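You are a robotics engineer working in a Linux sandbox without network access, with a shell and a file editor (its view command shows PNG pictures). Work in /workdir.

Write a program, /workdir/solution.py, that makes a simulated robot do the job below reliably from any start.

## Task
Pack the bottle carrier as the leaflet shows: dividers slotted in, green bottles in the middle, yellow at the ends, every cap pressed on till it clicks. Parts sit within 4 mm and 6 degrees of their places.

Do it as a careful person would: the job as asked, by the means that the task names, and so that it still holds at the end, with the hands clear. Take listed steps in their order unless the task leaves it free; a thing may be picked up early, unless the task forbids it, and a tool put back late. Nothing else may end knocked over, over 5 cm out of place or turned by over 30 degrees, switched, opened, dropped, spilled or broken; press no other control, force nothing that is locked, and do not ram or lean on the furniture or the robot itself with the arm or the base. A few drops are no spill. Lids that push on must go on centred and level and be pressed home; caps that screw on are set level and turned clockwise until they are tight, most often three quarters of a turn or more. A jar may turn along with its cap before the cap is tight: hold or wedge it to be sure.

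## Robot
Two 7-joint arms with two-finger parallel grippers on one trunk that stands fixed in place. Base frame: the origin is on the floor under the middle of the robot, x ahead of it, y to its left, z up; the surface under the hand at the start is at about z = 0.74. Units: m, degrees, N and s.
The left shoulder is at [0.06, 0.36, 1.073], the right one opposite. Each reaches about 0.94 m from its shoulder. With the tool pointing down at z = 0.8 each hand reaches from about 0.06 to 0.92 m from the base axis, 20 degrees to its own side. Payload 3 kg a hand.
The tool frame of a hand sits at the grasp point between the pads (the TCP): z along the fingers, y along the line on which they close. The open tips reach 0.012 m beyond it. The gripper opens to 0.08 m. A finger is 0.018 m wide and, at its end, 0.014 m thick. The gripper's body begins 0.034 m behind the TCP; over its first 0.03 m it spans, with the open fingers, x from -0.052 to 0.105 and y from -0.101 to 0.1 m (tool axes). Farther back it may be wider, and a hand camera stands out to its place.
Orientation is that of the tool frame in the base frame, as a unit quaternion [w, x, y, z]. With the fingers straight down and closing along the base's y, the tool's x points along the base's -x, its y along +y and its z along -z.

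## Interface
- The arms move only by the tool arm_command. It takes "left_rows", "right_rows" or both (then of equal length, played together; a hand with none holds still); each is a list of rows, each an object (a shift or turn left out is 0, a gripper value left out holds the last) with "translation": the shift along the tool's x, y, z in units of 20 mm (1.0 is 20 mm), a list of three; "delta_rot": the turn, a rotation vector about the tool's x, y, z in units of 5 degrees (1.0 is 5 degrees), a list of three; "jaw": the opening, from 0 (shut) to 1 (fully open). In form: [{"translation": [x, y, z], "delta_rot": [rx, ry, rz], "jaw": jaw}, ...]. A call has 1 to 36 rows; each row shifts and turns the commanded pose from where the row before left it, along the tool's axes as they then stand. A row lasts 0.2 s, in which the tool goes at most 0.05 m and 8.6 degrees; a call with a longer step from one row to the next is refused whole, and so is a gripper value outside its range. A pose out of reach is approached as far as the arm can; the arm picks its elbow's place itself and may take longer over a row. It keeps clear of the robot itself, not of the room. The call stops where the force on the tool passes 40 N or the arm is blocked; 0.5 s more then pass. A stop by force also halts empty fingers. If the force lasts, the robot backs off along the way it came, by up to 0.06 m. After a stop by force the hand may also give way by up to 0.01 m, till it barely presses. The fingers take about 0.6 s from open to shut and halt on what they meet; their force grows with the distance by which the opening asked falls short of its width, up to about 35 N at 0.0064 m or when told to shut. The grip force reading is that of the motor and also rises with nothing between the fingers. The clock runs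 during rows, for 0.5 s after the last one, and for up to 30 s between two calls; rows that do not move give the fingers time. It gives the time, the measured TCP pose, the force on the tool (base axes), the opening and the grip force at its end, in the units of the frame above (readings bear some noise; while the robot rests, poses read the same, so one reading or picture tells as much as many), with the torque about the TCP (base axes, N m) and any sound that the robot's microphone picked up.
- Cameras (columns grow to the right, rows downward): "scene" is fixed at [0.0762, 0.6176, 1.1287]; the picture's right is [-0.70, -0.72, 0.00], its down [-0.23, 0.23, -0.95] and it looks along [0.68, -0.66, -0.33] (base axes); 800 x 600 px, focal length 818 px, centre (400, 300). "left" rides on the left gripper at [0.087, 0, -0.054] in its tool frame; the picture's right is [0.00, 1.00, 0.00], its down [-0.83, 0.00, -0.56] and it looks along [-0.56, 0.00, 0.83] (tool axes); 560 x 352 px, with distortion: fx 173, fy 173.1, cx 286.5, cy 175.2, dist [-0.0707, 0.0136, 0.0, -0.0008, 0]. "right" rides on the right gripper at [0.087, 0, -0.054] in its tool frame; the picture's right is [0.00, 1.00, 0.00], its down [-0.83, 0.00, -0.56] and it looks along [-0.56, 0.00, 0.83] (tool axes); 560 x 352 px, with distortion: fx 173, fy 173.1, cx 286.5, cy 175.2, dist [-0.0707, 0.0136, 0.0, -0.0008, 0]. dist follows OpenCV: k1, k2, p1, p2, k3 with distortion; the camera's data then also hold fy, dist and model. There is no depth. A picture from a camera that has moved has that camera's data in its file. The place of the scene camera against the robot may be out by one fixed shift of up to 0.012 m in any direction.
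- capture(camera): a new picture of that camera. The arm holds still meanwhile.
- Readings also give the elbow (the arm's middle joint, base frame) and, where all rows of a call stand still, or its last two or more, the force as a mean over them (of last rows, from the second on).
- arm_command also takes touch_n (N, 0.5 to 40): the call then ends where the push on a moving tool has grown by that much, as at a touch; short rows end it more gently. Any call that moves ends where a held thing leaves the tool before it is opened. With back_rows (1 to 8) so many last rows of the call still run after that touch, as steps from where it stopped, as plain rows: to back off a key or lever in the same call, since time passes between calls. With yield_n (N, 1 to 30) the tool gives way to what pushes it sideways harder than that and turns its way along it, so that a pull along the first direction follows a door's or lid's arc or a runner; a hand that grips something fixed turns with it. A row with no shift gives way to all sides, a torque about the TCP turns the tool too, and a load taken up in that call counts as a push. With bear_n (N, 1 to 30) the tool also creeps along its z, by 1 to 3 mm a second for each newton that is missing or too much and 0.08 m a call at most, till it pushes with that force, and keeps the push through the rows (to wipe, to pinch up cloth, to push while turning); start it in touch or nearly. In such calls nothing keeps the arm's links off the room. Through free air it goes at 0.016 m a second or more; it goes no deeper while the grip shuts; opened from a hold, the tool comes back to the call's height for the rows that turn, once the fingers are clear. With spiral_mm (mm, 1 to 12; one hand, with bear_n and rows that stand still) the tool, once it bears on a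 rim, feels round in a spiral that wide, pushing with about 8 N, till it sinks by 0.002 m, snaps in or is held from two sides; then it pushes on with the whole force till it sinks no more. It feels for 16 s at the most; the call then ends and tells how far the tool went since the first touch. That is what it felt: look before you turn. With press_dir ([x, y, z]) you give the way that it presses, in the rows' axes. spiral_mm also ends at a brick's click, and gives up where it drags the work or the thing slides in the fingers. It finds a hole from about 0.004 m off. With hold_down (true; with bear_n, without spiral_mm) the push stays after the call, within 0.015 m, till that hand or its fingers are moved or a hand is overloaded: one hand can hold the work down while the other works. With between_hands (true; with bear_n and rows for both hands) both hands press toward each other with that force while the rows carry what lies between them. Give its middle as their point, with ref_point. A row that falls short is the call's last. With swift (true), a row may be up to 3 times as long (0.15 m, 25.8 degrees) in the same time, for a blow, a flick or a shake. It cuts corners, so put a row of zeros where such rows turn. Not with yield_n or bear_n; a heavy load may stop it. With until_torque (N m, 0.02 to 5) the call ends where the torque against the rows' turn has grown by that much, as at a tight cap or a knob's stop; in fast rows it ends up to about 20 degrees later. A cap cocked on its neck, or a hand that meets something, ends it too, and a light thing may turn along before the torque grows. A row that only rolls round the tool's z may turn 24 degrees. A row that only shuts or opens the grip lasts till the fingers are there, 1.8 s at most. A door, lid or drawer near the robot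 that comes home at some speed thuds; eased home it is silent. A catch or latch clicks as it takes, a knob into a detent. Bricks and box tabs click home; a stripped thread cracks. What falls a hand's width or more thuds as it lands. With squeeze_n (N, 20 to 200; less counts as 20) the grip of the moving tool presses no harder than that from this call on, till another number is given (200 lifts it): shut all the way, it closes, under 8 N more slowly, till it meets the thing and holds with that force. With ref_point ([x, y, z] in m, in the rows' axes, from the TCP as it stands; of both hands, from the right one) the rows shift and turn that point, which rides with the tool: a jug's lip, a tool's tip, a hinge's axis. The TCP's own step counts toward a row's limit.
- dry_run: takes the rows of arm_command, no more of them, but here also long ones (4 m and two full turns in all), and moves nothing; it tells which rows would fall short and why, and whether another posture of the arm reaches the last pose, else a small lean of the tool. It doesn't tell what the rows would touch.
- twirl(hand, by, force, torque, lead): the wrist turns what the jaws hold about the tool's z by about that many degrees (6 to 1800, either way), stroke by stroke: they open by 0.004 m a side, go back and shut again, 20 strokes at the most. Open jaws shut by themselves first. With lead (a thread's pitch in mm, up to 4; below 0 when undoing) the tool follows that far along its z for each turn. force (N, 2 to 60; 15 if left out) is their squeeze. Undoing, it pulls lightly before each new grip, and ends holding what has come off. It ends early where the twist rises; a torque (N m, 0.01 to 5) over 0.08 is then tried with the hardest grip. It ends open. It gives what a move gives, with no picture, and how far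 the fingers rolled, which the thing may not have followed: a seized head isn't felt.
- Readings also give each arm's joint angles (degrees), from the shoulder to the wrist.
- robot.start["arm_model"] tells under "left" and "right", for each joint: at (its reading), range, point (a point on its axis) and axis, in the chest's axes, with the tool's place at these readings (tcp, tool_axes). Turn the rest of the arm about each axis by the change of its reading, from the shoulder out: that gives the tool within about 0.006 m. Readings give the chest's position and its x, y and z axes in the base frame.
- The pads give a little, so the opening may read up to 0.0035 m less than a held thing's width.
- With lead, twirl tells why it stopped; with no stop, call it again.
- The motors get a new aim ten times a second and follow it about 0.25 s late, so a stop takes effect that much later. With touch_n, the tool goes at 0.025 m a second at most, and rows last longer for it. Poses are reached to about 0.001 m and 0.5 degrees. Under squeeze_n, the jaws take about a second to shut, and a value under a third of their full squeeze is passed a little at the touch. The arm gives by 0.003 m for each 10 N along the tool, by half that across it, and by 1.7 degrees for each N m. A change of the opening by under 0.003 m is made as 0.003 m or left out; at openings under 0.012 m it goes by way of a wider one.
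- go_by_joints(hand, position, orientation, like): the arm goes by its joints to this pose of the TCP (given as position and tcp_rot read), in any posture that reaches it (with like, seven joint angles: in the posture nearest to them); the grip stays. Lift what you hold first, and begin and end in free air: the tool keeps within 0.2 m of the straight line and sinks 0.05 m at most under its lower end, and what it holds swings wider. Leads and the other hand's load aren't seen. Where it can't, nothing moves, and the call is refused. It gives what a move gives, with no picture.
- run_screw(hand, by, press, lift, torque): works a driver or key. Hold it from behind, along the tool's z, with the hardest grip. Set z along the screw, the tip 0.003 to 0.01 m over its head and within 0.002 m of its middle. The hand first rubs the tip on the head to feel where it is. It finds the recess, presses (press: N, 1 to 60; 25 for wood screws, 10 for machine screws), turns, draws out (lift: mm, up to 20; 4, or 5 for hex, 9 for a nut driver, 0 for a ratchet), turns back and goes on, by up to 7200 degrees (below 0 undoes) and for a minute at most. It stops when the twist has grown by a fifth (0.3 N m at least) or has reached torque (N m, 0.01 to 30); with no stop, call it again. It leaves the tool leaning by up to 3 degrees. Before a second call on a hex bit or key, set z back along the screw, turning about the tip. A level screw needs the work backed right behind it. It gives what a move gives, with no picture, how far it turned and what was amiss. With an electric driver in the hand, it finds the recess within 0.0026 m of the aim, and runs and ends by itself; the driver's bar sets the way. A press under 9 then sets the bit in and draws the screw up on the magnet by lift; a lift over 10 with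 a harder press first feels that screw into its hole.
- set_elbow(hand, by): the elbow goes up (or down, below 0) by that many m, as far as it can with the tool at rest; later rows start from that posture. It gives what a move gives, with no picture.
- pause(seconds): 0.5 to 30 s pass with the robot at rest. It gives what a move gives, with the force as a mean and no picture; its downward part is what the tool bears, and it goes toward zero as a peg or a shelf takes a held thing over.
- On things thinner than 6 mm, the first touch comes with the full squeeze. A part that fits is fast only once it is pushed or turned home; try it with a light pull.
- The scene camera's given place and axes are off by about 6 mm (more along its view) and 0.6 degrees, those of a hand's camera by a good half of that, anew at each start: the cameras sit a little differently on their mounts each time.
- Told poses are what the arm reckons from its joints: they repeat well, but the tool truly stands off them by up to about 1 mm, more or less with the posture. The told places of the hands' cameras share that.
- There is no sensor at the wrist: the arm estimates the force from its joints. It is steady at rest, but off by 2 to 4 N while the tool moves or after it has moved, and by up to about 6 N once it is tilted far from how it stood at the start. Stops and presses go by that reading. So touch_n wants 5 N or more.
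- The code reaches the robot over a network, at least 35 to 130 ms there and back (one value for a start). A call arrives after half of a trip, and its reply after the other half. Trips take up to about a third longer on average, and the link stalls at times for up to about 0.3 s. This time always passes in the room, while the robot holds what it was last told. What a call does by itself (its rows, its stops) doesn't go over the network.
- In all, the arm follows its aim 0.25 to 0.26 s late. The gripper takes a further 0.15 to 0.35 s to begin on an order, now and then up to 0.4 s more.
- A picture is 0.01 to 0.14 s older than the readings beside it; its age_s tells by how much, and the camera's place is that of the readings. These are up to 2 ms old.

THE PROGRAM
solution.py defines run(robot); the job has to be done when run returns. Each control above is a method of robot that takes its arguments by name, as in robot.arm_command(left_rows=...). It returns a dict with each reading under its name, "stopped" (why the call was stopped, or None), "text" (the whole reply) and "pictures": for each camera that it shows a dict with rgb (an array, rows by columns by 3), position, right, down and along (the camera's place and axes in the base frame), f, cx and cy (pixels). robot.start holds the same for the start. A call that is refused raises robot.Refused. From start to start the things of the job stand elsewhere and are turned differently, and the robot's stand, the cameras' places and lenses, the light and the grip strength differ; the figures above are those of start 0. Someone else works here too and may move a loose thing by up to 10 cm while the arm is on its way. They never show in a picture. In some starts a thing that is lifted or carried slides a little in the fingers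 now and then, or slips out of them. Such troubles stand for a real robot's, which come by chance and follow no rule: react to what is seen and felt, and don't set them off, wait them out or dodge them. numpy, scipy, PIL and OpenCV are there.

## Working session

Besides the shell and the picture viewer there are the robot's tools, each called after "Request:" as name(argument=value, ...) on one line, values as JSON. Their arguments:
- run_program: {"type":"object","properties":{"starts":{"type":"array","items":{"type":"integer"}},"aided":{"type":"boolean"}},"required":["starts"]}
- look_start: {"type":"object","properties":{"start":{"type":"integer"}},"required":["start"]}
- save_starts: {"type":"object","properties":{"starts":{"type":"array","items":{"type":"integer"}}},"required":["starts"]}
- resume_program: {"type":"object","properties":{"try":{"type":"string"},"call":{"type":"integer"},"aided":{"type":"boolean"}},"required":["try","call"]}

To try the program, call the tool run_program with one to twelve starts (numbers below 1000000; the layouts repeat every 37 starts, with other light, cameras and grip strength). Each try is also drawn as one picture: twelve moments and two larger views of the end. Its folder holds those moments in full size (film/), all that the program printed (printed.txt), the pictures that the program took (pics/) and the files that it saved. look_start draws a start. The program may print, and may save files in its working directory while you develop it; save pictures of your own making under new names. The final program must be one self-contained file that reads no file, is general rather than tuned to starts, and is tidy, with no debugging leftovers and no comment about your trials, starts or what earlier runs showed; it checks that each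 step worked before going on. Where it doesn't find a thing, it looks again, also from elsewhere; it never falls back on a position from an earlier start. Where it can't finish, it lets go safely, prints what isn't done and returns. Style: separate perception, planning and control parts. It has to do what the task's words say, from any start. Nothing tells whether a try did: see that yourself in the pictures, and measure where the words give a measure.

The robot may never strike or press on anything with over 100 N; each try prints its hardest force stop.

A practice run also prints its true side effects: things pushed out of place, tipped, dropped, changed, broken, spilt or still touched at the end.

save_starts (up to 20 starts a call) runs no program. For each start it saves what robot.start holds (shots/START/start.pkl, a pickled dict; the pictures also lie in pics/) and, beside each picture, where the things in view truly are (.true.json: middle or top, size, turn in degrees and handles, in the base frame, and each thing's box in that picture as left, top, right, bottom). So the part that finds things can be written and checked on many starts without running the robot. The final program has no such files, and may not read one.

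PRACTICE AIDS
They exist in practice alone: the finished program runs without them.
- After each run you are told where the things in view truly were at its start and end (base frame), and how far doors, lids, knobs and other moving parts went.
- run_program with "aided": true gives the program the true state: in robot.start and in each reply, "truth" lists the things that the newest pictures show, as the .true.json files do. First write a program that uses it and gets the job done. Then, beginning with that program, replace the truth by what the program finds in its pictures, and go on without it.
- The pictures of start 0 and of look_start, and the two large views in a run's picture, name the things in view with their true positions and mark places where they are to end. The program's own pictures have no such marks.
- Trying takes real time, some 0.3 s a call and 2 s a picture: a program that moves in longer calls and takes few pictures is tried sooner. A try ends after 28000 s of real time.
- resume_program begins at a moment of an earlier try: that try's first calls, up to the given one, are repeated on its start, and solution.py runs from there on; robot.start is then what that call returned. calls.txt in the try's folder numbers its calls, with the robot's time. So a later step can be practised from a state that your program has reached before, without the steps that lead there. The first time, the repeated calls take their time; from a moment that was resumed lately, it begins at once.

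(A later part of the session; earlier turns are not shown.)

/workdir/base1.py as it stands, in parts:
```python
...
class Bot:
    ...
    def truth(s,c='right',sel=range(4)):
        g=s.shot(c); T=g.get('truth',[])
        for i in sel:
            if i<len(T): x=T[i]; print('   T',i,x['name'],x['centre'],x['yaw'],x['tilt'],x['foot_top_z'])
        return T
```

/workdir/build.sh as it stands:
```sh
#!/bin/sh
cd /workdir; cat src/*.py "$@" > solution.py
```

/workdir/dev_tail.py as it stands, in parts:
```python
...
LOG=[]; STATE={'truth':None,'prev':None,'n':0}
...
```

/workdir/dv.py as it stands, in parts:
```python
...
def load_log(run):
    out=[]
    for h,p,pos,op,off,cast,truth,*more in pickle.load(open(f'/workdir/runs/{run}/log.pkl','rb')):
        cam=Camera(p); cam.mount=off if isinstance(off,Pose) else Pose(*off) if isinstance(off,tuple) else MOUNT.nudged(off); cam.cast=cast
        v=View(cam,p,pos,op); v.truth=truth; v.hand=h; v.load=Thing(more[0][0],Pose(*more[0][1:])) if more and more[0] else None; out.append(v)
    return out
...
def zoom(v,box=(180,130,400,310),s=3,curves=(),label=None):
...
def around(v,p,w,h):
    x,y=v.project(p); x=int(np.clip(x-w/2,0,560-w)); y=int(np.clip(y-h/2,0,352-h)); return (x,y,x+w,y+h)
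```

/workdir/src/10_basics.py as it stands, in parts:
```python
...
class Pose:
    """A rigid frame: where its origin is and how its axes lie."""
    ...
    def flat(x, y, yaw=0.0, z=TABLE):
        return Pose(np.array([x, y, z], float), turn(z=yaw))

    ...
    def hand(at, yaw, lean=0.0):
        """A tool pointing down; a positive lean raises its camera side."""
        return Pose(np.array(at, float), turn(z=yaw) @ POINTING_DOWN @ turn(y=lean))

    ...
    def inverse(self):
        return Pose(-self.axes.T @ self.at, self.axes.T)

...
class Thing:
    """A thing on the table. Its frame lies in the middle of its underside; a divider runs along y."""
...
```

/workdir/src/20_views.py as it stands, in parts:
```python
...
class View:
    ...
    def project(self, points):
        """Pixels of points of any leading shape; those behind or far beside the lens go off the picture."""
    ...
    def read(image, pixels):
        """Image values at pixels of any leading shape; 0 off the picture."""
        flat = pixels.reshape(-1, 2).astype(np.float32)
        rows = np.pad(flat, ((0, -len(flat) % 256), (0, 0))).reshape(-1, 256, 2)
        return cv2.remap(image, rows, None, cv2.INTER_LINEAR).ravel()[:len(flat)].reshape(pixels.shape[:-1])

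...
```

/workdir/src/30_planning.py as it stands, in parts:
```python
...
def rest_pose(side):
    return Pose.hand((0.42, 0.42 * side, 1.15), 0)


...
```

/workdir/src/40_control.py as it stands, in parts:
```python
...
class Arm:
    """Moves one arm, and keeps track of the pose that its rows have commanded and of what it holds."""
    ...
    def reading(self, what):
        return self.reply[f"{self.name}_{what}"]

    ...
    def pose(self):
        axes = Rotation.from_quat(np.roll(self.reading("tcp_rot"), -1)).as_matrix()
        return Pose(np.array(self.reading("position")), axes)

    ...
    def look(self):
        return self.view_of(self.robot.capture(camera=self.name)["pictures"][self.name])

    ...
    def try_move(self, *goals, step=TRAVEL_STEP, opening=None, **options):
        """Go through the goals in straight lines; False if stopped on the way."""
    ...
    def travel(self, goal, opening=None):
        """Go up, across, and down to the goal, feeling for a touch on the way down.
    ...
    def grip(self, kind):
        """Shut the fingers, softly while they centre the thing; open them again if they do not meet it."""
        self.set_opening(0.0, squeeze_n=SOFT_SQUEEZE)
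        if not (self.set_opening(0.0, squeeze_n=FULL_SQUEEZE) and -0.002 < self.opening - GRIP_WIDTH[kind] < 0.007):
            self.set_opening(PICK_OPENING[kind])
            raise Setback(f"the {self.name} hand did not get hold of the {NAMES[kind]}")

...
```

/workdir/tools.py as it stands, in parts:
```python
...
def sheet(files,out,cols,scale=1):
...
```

```bash
cd /workdir && n=$(grep -n "!! call 199" runs/027_start18/log.txt | head -1 | cut -d: -f1); sed -n "$((n-8)),$((n+8))p" runs/027_start18/log.txt | cut -c1-330; n=$(grep -n "!! call 409" runs/027_start17/log.txt | head -1 | cut -d: -f1); sed -n "$((n-8)),$((n+18))p" runs/027_start17/log.txt | cut -c1-330; python - <<'EOF'
from dv import *
V=load_log('027_start12')
print(V[68].truth[12])
c=np.array(V[68].truth[12]['centre'])
ims=[zoom(v,around(v,c,60,50),5,label=i) for i,v in enumerate(V) if 68<=i<84 and v.read(v.open_area,v.project([c]))[0]>0.5]
cv2.imwrite('v1.png',sheet(ims,4))
V=load_log('027_start18')
print(V[52].truth[10])
c=np.array(V[52].truth[10]['centre'])
ims=[zoom(v,around(v,c,150,110),2,label=i) for i,v in enumerate(V) if 52<=i<68 and v.read(v.open_area,v.project([c]))[0]>0.5]
cv2.imwrite('v2.png',sheet(ims,4))
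EOF
```

```text
take [call 191] opt(0.0,-1,yaw 60,lean 0) green[ 726.2 -206.9]
  look 51 call 194 right [ 725.7 -206.8  925.6] yaw 60 j 8
      moved [4] refill bottle [646.  59. 974.]->[646.  59. 813.] tilt 0 yaw -85.0
    locate green True sup 0.74 n 26 weak 0.80 v [0.5 0.1] true-est [ 0.3 -0.2 -0.5] dyaw -74.0
    grip green w 0.02 at [ 726.8 -207.1  876.7] F 32.5
deliver [call 198] right seat:green[ 26. -26.]
insert [call 198] right seat:green[ 26. -26.] yaw 75 lean 0
    call 199 t=418.0 right {} at [ 713.2 -105.8 1041.8] F [-1.3 -0.3 -0.5] w 0.0 ['heard: thud', 'stopped in row 3 (right hand): the held thing left the tool thud
!! call 199 look 51 in insert: the green bottle slipped out of the right hand
survey [call 199]
  look 52 call 202 left [ 679.6   29.5 1020.3] yaw 0 j -0
      moved [10] refill bottle [ 727. -207.  809.]->[ 784. -201.  763.] tilt 90 yaw -109.0
  look 53 call 204 left [ 739.4  200.1 1030.5] yaw -0 j -14
  look 54 call 206 left [ 699.   400.4 1030.3] yaw 0 j -35
  look 55 call 208 left [ 420.2  329.4 1050.4] yaw -0 j -28
  look 56 call 211 right [ 680.2  -30.3 1019.7] yaw -0 j 15
  look 57 call 213 right [ 739.2 -200.5 1029.4] yaw -0 j 3
    push 30.0 left 0.8 side [2.8 1.6]
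take [call 400] opt(0.0,1,yaw -75,lean 0) cap[602.  202.6]
  look 81 call 403 left [602.4 201.8 923.8] yaw -75 j 27
    locate cap True sup 1.00 n 18 weak 1.00 v [-0.1  0.8] true-est [ 0.1 -1.4  0. ] dyaw -77.0
  look 82 call 405 left [601.9 203.1 803.9] yaw -75 j 26
    locate cap True sup 1.00 n 18 weak 1.00 v [-0.3  0.2] true-est [ 0.4 -1.5  0. ] dyaw -77.0
    grip cap w 0.029 at [602.1 203.5 755.9] F 31.0
    call 409 t=830.1 left {} at [601.6 203.1 817.4] F [-1.6  2.1 -0.5] w 0.011 ['stopped in row 5 (left hand): the held thing left the tool 
!! call 409 look 82 in take: the left arm was stopped: stopped in row 5 (left hand): the held thing left the tool; the commanded pose is now the measured one
deliver [call 409] left seat:cap[26. 26.]
put_cap_on [call 409] left seat:cap[26. 26.] yaw -45 lean 0
!! call 410 look 82 in put_cap_on: the cap slipped out of the left hand
survey [call 410]
  look 83 call 412 left [ 680.3   30.3 1019.9] yaw 0 j 41
      moved [12] bottle cap [602. 202. 751.]->[612. 213. 751.] tilt 0 yaw -172.0
  look 84 call 414 left [ 739.9  200.  1030.1] yaw 0 j 28
  look 85 call 416 left [ 699.5  400.  1031.1] yaw -0 j 17
  look 86 call 418 left [ 419.5  329.7 1050.6] yaw -0 j 22
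  look 87 call 421 right [ 680.5  -30.1 1019.7] yaw -0 j 27
  look 88 call 423 right [ 740.5 -200.6 1029.8] yaw -0 j 15
  look 89 call 425 right [ 699.9 -399.7 1030.2] yaw -0 j 3
  look 90 call 427 right [ 420.  -330.3 1050.2] yaw -0 j 9
    carrier_in sup 0.98 n 133 weak 0.86 v [ 1.3 -0.7 -0.2] [624.8   0. ] 0.3
    read_scene missing [] carrier [624.8   0. ] rack [783.  -4.] -4.0 c[389.3 -59.5] c[611.6 213.5] c[ 571.2 -298.5] c[465.2  87.1]
take [call 427] opt(0.0,1,yaw -60,lean 0) cap[611.6 213.5]
  look 91 call 430 left [612.1 213.  924.7] yaw -60 j 36
    locate cap True sup 1.00 n 18 weak 1.00 v [0.  0.7] true-est [ 0.4 -1.2  0. ] dyaw -82.0
{'name': 'bottle cap', 'centre': [0.518, 0.142, 0.751], 'size': [0.029, 0.029, 0.022], 'yaw': -169.0, 'tilt': 180, 'foot_top_z': [0.74, 0.762]}Traceback (most recent call last):
  File "<stdin>", line 6, in <module>
TypeError: sheet() missing 1 required positional argument: 'cols'
```

```bash
cd /workdir && grep -n -A12 "def sheet" tools.py; python - <<'EOF'
from dv import *
V=load_log('027_start12')
c=np.array(V[68].truth[12]['centre'])
ims=[zoom(v,around(v,c,60,50),5,label=i) for i,v in enumerate(V) if 68<=i<84 and v.read(v.open_area,v.project([c]))[0]>0.5]
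sheet(ims,'v1.png',4)
V=load_log('027_start18')
print(V[52].truth[10])
c=np.array(V[52].truth[10]['centre'])
ims=[zoom(v,around(v,c,150,110),2,label=i) for i,v in enumerate(V) if 52<=i<68 and v.read(v.open_area,v.project([c]))[0]>0.5]
sheet(ims,'v2.png',4)
EOF
```

```text
5:def sheet(files,out,cols,scale=1):
6-    ims=[cv2.imread(f) if isinstance(f,str) else f for f in files]
7-    ims=[cv2.resize(i,None,fx=scale,fy=scale,interpolation=cv2.INTER_AREA if scale<1 else cv2.INTER_CUBIC) for i in ims]
8-    h=max(i.shape[0] for i in ims); w=max(i.shape[1] for i in ims)
9-    rows=(len(ims)+cols-1)//cols
10-    S=np.zeros((rows*h,cols*w,3),np.uint8)
11-    for k,i in enumerate(ims):
12-        S[k//cols*h:k//cols*h+i.shape[0],k%cols*w:k%cols*w+i.shape[1]]=i
13-    cv2.imwrite(out,S)
14-def project(c,P):
15-    P=np.asarray(P,float); d=P-np.array(c['position'])
16-    z=d@np.array(c['along']); x=d@np.array(c['right'])/z; y=d@np.array(c['down'])/z
17-    if 'dist' in c:
{'name': 'refill bottle', 'centre': [0.784, -0.201, 0.763], 'size': [0.046, 0.046, 0.139], 'yaw': -109.0, 'tilt': 90, 'foot_top_z': [0.733, 0.793]}
```

View /workdir/v1.png

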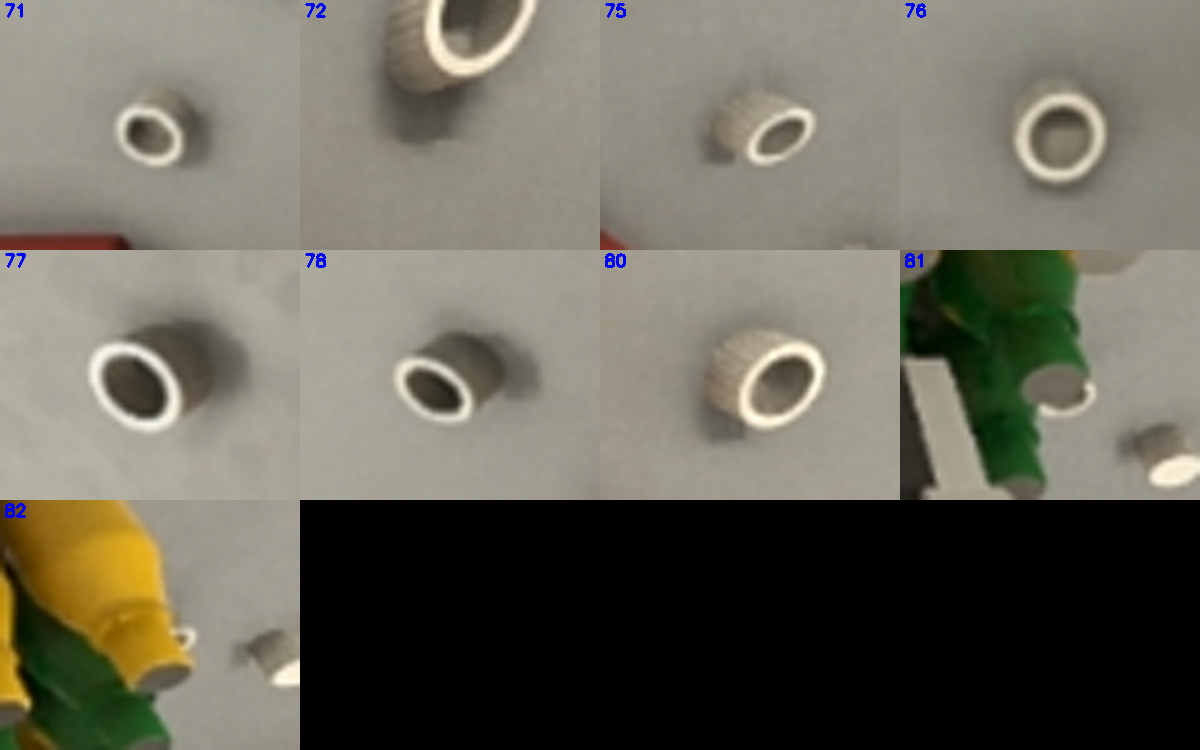

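View /workdir/v2.png

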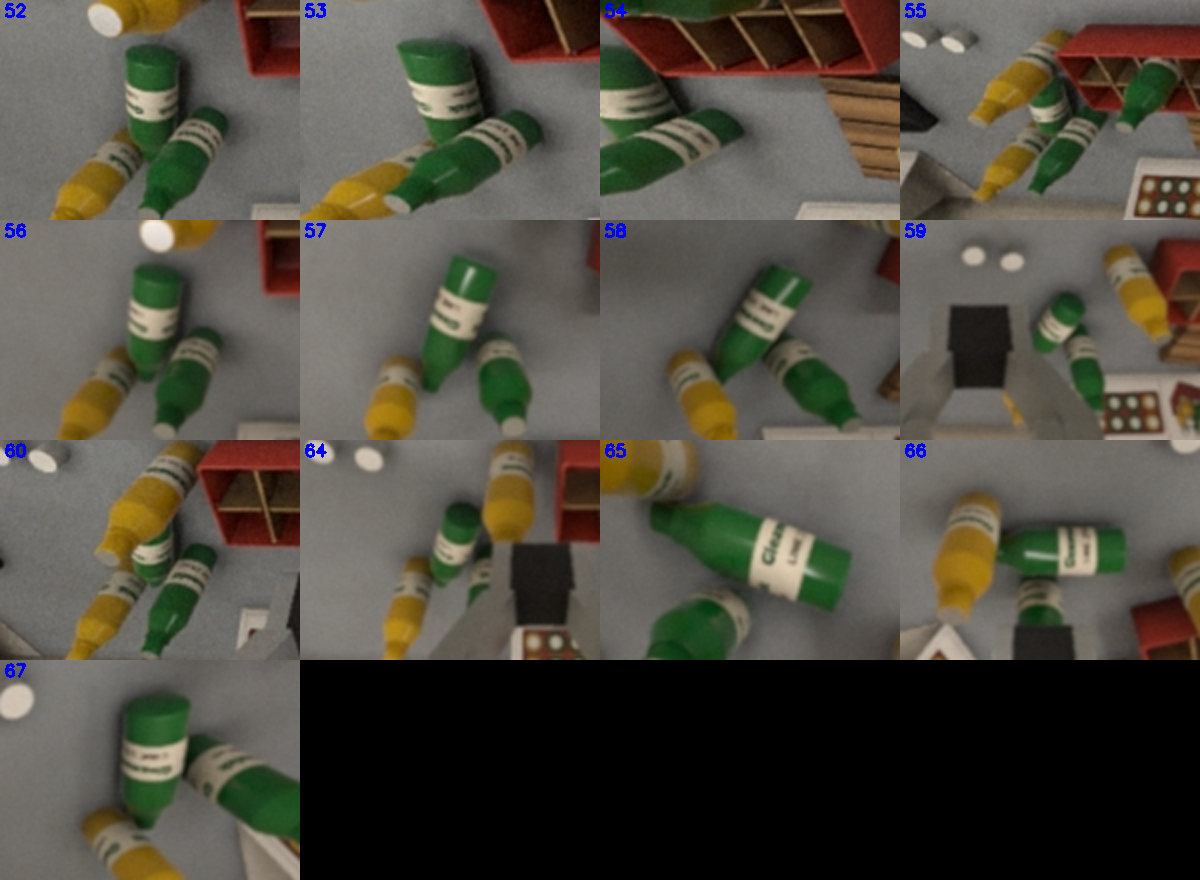

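```bash
cd /workdir && grep -h "grip green" runs/02[0-7]*/log.txt | awk '{print $NF}' | sort -n | uniq | head -3; grep -m1 "grip long" runs/02[0-7]*/log.txt | awk '{print $1,$NF}' | sort -k2 -n | head -4; cat > e8.py <<'EOF'
def run(robot):
    A=Arm(robot,'left'); B=Arm(robot,'right'); B.travel(rest_pose(-1))
    def T(i): return np.array(STATE['truth'][i]['centre'])
    def txt(): return [l for l in A.reply['text'].split('\n') if not any(l.startswith(k) for k in ('t:','left_','right_','chest','left joint','right joint','truth'))]
    def st(s):
        A.look(); x=STATE['truth'][b]
        print(s,A.pose.at*1e3,round(A.pose.yaw),'lean',round(180-A.pose.tilt),'tilt',x['tilt'],T(b)*1e3,np.array(A.reading('joint angles')),A.reading('ft_force'),A.reading('gripper_force'),txt())
    A.look(); b=4
    A.travel(Pose.hand([*T(b)[:2],0.877],-45),0.04); A.grip('green'); A.load=Thing('green',A.pose.inverse()*Pose.flat(*T(b)[:2]))
    A.travel(Pose.hand((0.5,0.25,1.06),-100)); st('up')
    for lean in (30,45,60,75,45,0,-45,0):
        A.try_move(Pose.hand((0.5,0.25,1.06),-100,lean)); st(lean)
    A.try_move(Pose.hand((0.5,0.25,1.06),-100,75)); A.try_move(Pose.hand((0.6,0.25,1.16),-100,75),Pose.hand((0.5,0.25,1.06),-100,75)); st('shaken')
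    A.try_move(Pose.hand((0.5,0.25,1.06),-100,0)); st(0)
    pickle.dump(LOG,open('log.pkl','wb'))
EOF
./build.sh dev_tail.py e8.py
```

```text
22.8
23.0
23.2
runs/022_start4/log.txt: 22.9
runs/020_start2/log.txt: 23.5
runs/020_start4/log.txt: 23.6
runs/022_start2/log.txt: 24.4
```

Request:
run_program(starts=[4], aided=true)

```text
start 4: the program ran to its end; ended at 34 s after 30 calls; force stops 0; side effects: bc bottle0 is still touched; picture: runs/028_start4/film.png
truly, at the start (base frame, m): long divider middle [0.841, 0.002, 0.773], turned -66.0 degrees; short divider middle [0.748, -0.039, 0.773], turned -66.0 degrees; short divider middle [0.779, -0.025, 0.773], turned -66.0 degrees; short divider middle [0.81, -0.012, 0.773], turned -66.0 degrees; refill bottle middle [0.609, 0.191, 0.809], turned 99.0 degrees; refill bottle middle [0.707, 0.178, 0.809], turned -19.0 degrees; refill bottle middle [0.656, 0.322, 0.809], turned -20.0 degrees; refill bottle middle [0.823, 0.221, 0.809], turned 54.0 degrees; refill bottle middle [0.634, -0.161, 0.809], turned 93.0 degrees; refill bottle middle [0.723, -0.172, 0.809], turned 150.0 degrees; refill bottle middle [0.667, -0.296, 0.809], turned -143.0 degrees; refill bottle middle [0.843, -0.273, 0.809], turned -135.0 degrees; bottle cap middle [0.467, 0.072, 0.751], turned -153.0 degrees; bottle cap middle [0.546, 0.223, 0.751], turned 64.0 degrees; bottle cap middle [0.491, 0.256, 0.751], turned 112.0 degrees; bottle cap middle [0.552, 0.352, 0.751], turned -20.0 degrees
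truly, at the end (base frame, m): long divider middle [0.841, 0.002, 0.773], turned -66.0 degrees; short divider middle [0.748, -0.039, 0.773], turned -66.0 degrees; short divider middle [0.779, -0.025, 0.773], turned -66.0 degrees; short divider middle [0.81, -0.012, 0.773], turned -66.0 degrees; refill bottle middle [0.496, 0.225, 0.998], turned 32.0 degrees; refill bottle middle [0.707, 0.178, 0.809], turned -19.0 degrees; refill bottle middle [0.656, 0.322, 0.809], turned -20.0 degrees; refill bottle middle [0.823, 0.221, 0.809], turned 54.0 degrees; refill bottle middle [0.634, -0.161, 0.809], turned 93.0 degrees; refill bottle middle [0.723, -0.172, 0.809], turned 150.0 degrees; refill bottle middle [0.667, -0.296, 0.809], turned -143.0 degrees; refill bottle middle [0.843, -0.273, 0.809], turned -135.0 degrees; bottle cap middle [0.467, 0.072, 0.751], turned -153.0 degrees; bottle cap middle [0.546, 0.223, 0.751], turned 64.0 degrees; bottle cap middle [0.491, 0.256, 0.751], turned 112.0 degrees; bottle cap middle [0.552, 0.352, 0.751], turned -20.0 degrees
up [ 500.2  250.6 1060.3] -100 lean 0 tilt 0 [500. 250. 993.] [ 10.2 -15.5   3.6 137.3   1.4  58.  -87.1] [1.0, 1.3, -1.9] 18.8 []
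30 [ 500.5  249.9 1059.9] -100 lean 30 tilt 30 [ 506.  282. 1001.] [  8.3 -11.4  15.6 133.9 -28.4  67.4 -63.1] [-0.7, 1.3, -2.0] 18.5 []
45 [ 500.6  250.2 1060. ] -100 lean 45 tilt 43 [ 508.  295. 1011.] [  8.9  -7.   20.4 131.5 -40.7  76.7 -53.6] [-0.6, 3.1, -2.2] 19.0 []
60 [ 500.2  249.9 1059.6] -100 lean 60 tilt 36 [ 508.  290. 1006.] [ 10.7  -1.1  24.1 129.4 -51.8  88.2 -45.5] [-0.5, 2.5, -2.0] 22.9 []
75 [ 500.   250.2 1060.4] -100 lean 75 tilt 51 [ 510.  303. 1019.] [ 13.4   6.2  25.9 127.3 -60.9 101.4 -39.7] [0.2, 2.8, -2.6] 22.5 []
45 [ 500.1  250.1 1060.1] -100 lean 45 tilt 21 [505. 275. 998.] [  8.7  -7.2  20.7 131.8 -40.9  76.5 -53.5] [0.0, 2.7, -1.7] 22.5 []
0 [ 500.1  250.2 1060.3] -100 lean 0 tilt 24 [496. 225. 998.] [ 10.  -15.4   3.9 137.2   1.1  58.1 -86.7] [0.1, 1.6, -1.9] 22.7 []
-45 [ 499.6  249.6 1060.2] -100 lean 45 tilt 69 [ 489.  188. 1034.] [  12.7  -10.1  -14.   135.7   44.5   71.4 -122.4] [-0.3, 0.2, -2.5] 22.7 []
0 [ 500.7  250.5 1060.6] -100 lean 0 tilt 24 [496. 225. 998.] [ 10.5 -15.4   3.2 137.1   1.3  58.2 -87. ] [-0.2, 1.8, -2.1] 22.5 []
shaken [ 499.7  250.3 1060.2] -100 lean 75 tilt 51 [ 509.  303. 1019.] [ 14.2   6.   24.9 127.4 -60.7 101.  -39.7] [0.3, 2.5, -1.7] 22.7 []
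0 [ 500.3  249.8 1060.3] -100 lean 0 tilt 24 [496. 225. 998.] [ 10.6 -15.3   3.5 137.1   0.5  58.3 -86.2] [-1.5, 2.3, -2.2] 22.6 []
```

```bash
cd /workdir && cat > e8.py <<'EOF'
def run(robot):
    for rows in ([{"translation":[0,0,1]}]*3,[{"translation":[-2,0,0]}]*20,[{"delta_rot":[0,0,1.5]}]*30):
        r=robot.dry_run(left_rows=rows); print({k:v for k,v in r.items() if k not in('truth','pictures')})
EOF
./build.sh dev_tail.py e8.py
```

```text
(no output)
```

Request:
run_program(starts=[4], aided=true)

```text
start 4: the program ran to its end; ended at 0 s after 3 calls; force stops 0; side effects: none; picture: runs/029_start4/film.png
truly, at the start (base frame, m): long divider middle [0.841, 0.002, 0.773], turned -66.0 degrees; short divider middle [0.748, -0.039, 0.773], turned -66.0 degrees; short divider middle [0.779, -0.025, 0.773], turned -66.0 degrees; short divider middle [0.81, -0.012, 0.773], turned -66.0 degrees; refill bottle middle [0.609, 0.191, 0.809], turned 99.0 degrees; refill bottle middle [0.707, 0.178, 0.809], turned -19.0 degrees; refill bottle middle [0.656, 0.322, 0.809], turned -20.0 degrees; refill bottle middle [0.823, 0.221, 0.809], turned 54.0 degrees; refill bottle middle [0.634, -0.161, 0.809], turned 93.0 degrees; refill bottle middle [0.723, -0.172, 0.809], turned 150.0 degrees; refill bottle middle [0.667, -0.296, 0.809], turned -143.0 degrees; refill bottle middle [0.843, -0.273, 0.809], turned -135.0 degrees; bottle cap middle [0.467, 0.072, 0.751], turned -153.0 degrees; bottle cap middle [0.546, 0.223, 0.751], turned 64.0 degrees; bottle cap middle [0.491, 0.256, 0.751], turned 112.0 degrees; bottle cap middle [0.552, 0.352, 0.751], turned -20.0 degrees
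truly, at the end (base frame, m): long divider middle [0.841, 0.002, 0.773], turned -66.0 degrees; short divider middle [0.748, -0.039, 0.773], turned -66.0 degrees; short divider middle [0.779, -0.025, 0.773], turned -66.0 degrees; short divider middle [0.81, -0.012, 0.773], turned -66.0 degrees; refill bottle middle [0.609, 0.191, 0.809], turned 99.0 degrees; refill bottle middle [0.707, 0.178, 0.809], turned -19.0 degrees; refill bottle middle [0.656, 0.322, 0.809], turned -20.0 degrees; refill bottle middle [0.823, 0.221, 0.809], turned 54.0 degrees; refill bottle middle [0.634, -0.161, 0.809], turned 93.0 degrees; refill bottle middle [0.723, -0.172, 0.809], turned 150.0 degrees; refill bottle middle [0.667, -0.296, 0.809], turned -143.0 degrees; refill bottle middle [0.843, -0.273, 0.809], turned -135.0 degrees; bottle cap middle [0.467, 0.072, 0.751], turned -153.0 degrees; bottle cap middle [0.546, 0.223, 0.751], turned 64.0 degrees; bottle cap middle [0.491, 0.256, 0.751], turned 112.0 degrees; bottle cap middle [0.552, 0.352, 0.751], turned -20.0 degrees
{'stopped': None, 'text': 'every row is in reach', 'every row is in reach': ''}
{'stopped': None, 'text': 'left hand would fall short: row 9, 10, 11, 12, 13, 14, 15, 16, 17, 18, 19, 20 (row 9: the arm is stretched; short by 0.041 m and 0.0 degrees; no clear posture reaches the last pose from here)', 'left hand would fall short': 'row 9, 10, 11, 12, 13, 14, 15, 16, 17, 18, 19, 20 (row 9: the arm is stretched; short by 0.041 m and 0.0 degrees; no clear posture reaches the last pose from here)'}
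{'stopped': None, 'text': 'every row is in reach', 'every row is in reach': ''}
```

```bash
cd /workdir && python - <<'EOF'
from dv import *
V=load_log('020_start12')
x=[x for x in V[84].truth if x['tilt']>45]; print(x)
c=np.array(x[0]['centre'])
ims=[zoom(v,around(v,c,60,50),5,label=i) for i,v in enumerate(V) if 80<=i<96 and v.read(v.open_area,v.project([c]))[0]>0.5]
sheet(ims[:12],'v1.png',4)
EOF
```

```text
[{'name': 'bottle cap', 'centre': [0.736, 0.382, 0.754], 'size': [0.029, 0.029, 0.022], 'yaw': -164.0, 'tilt': 88, 'foot_top_z': [0.734, 0.775]}]
```

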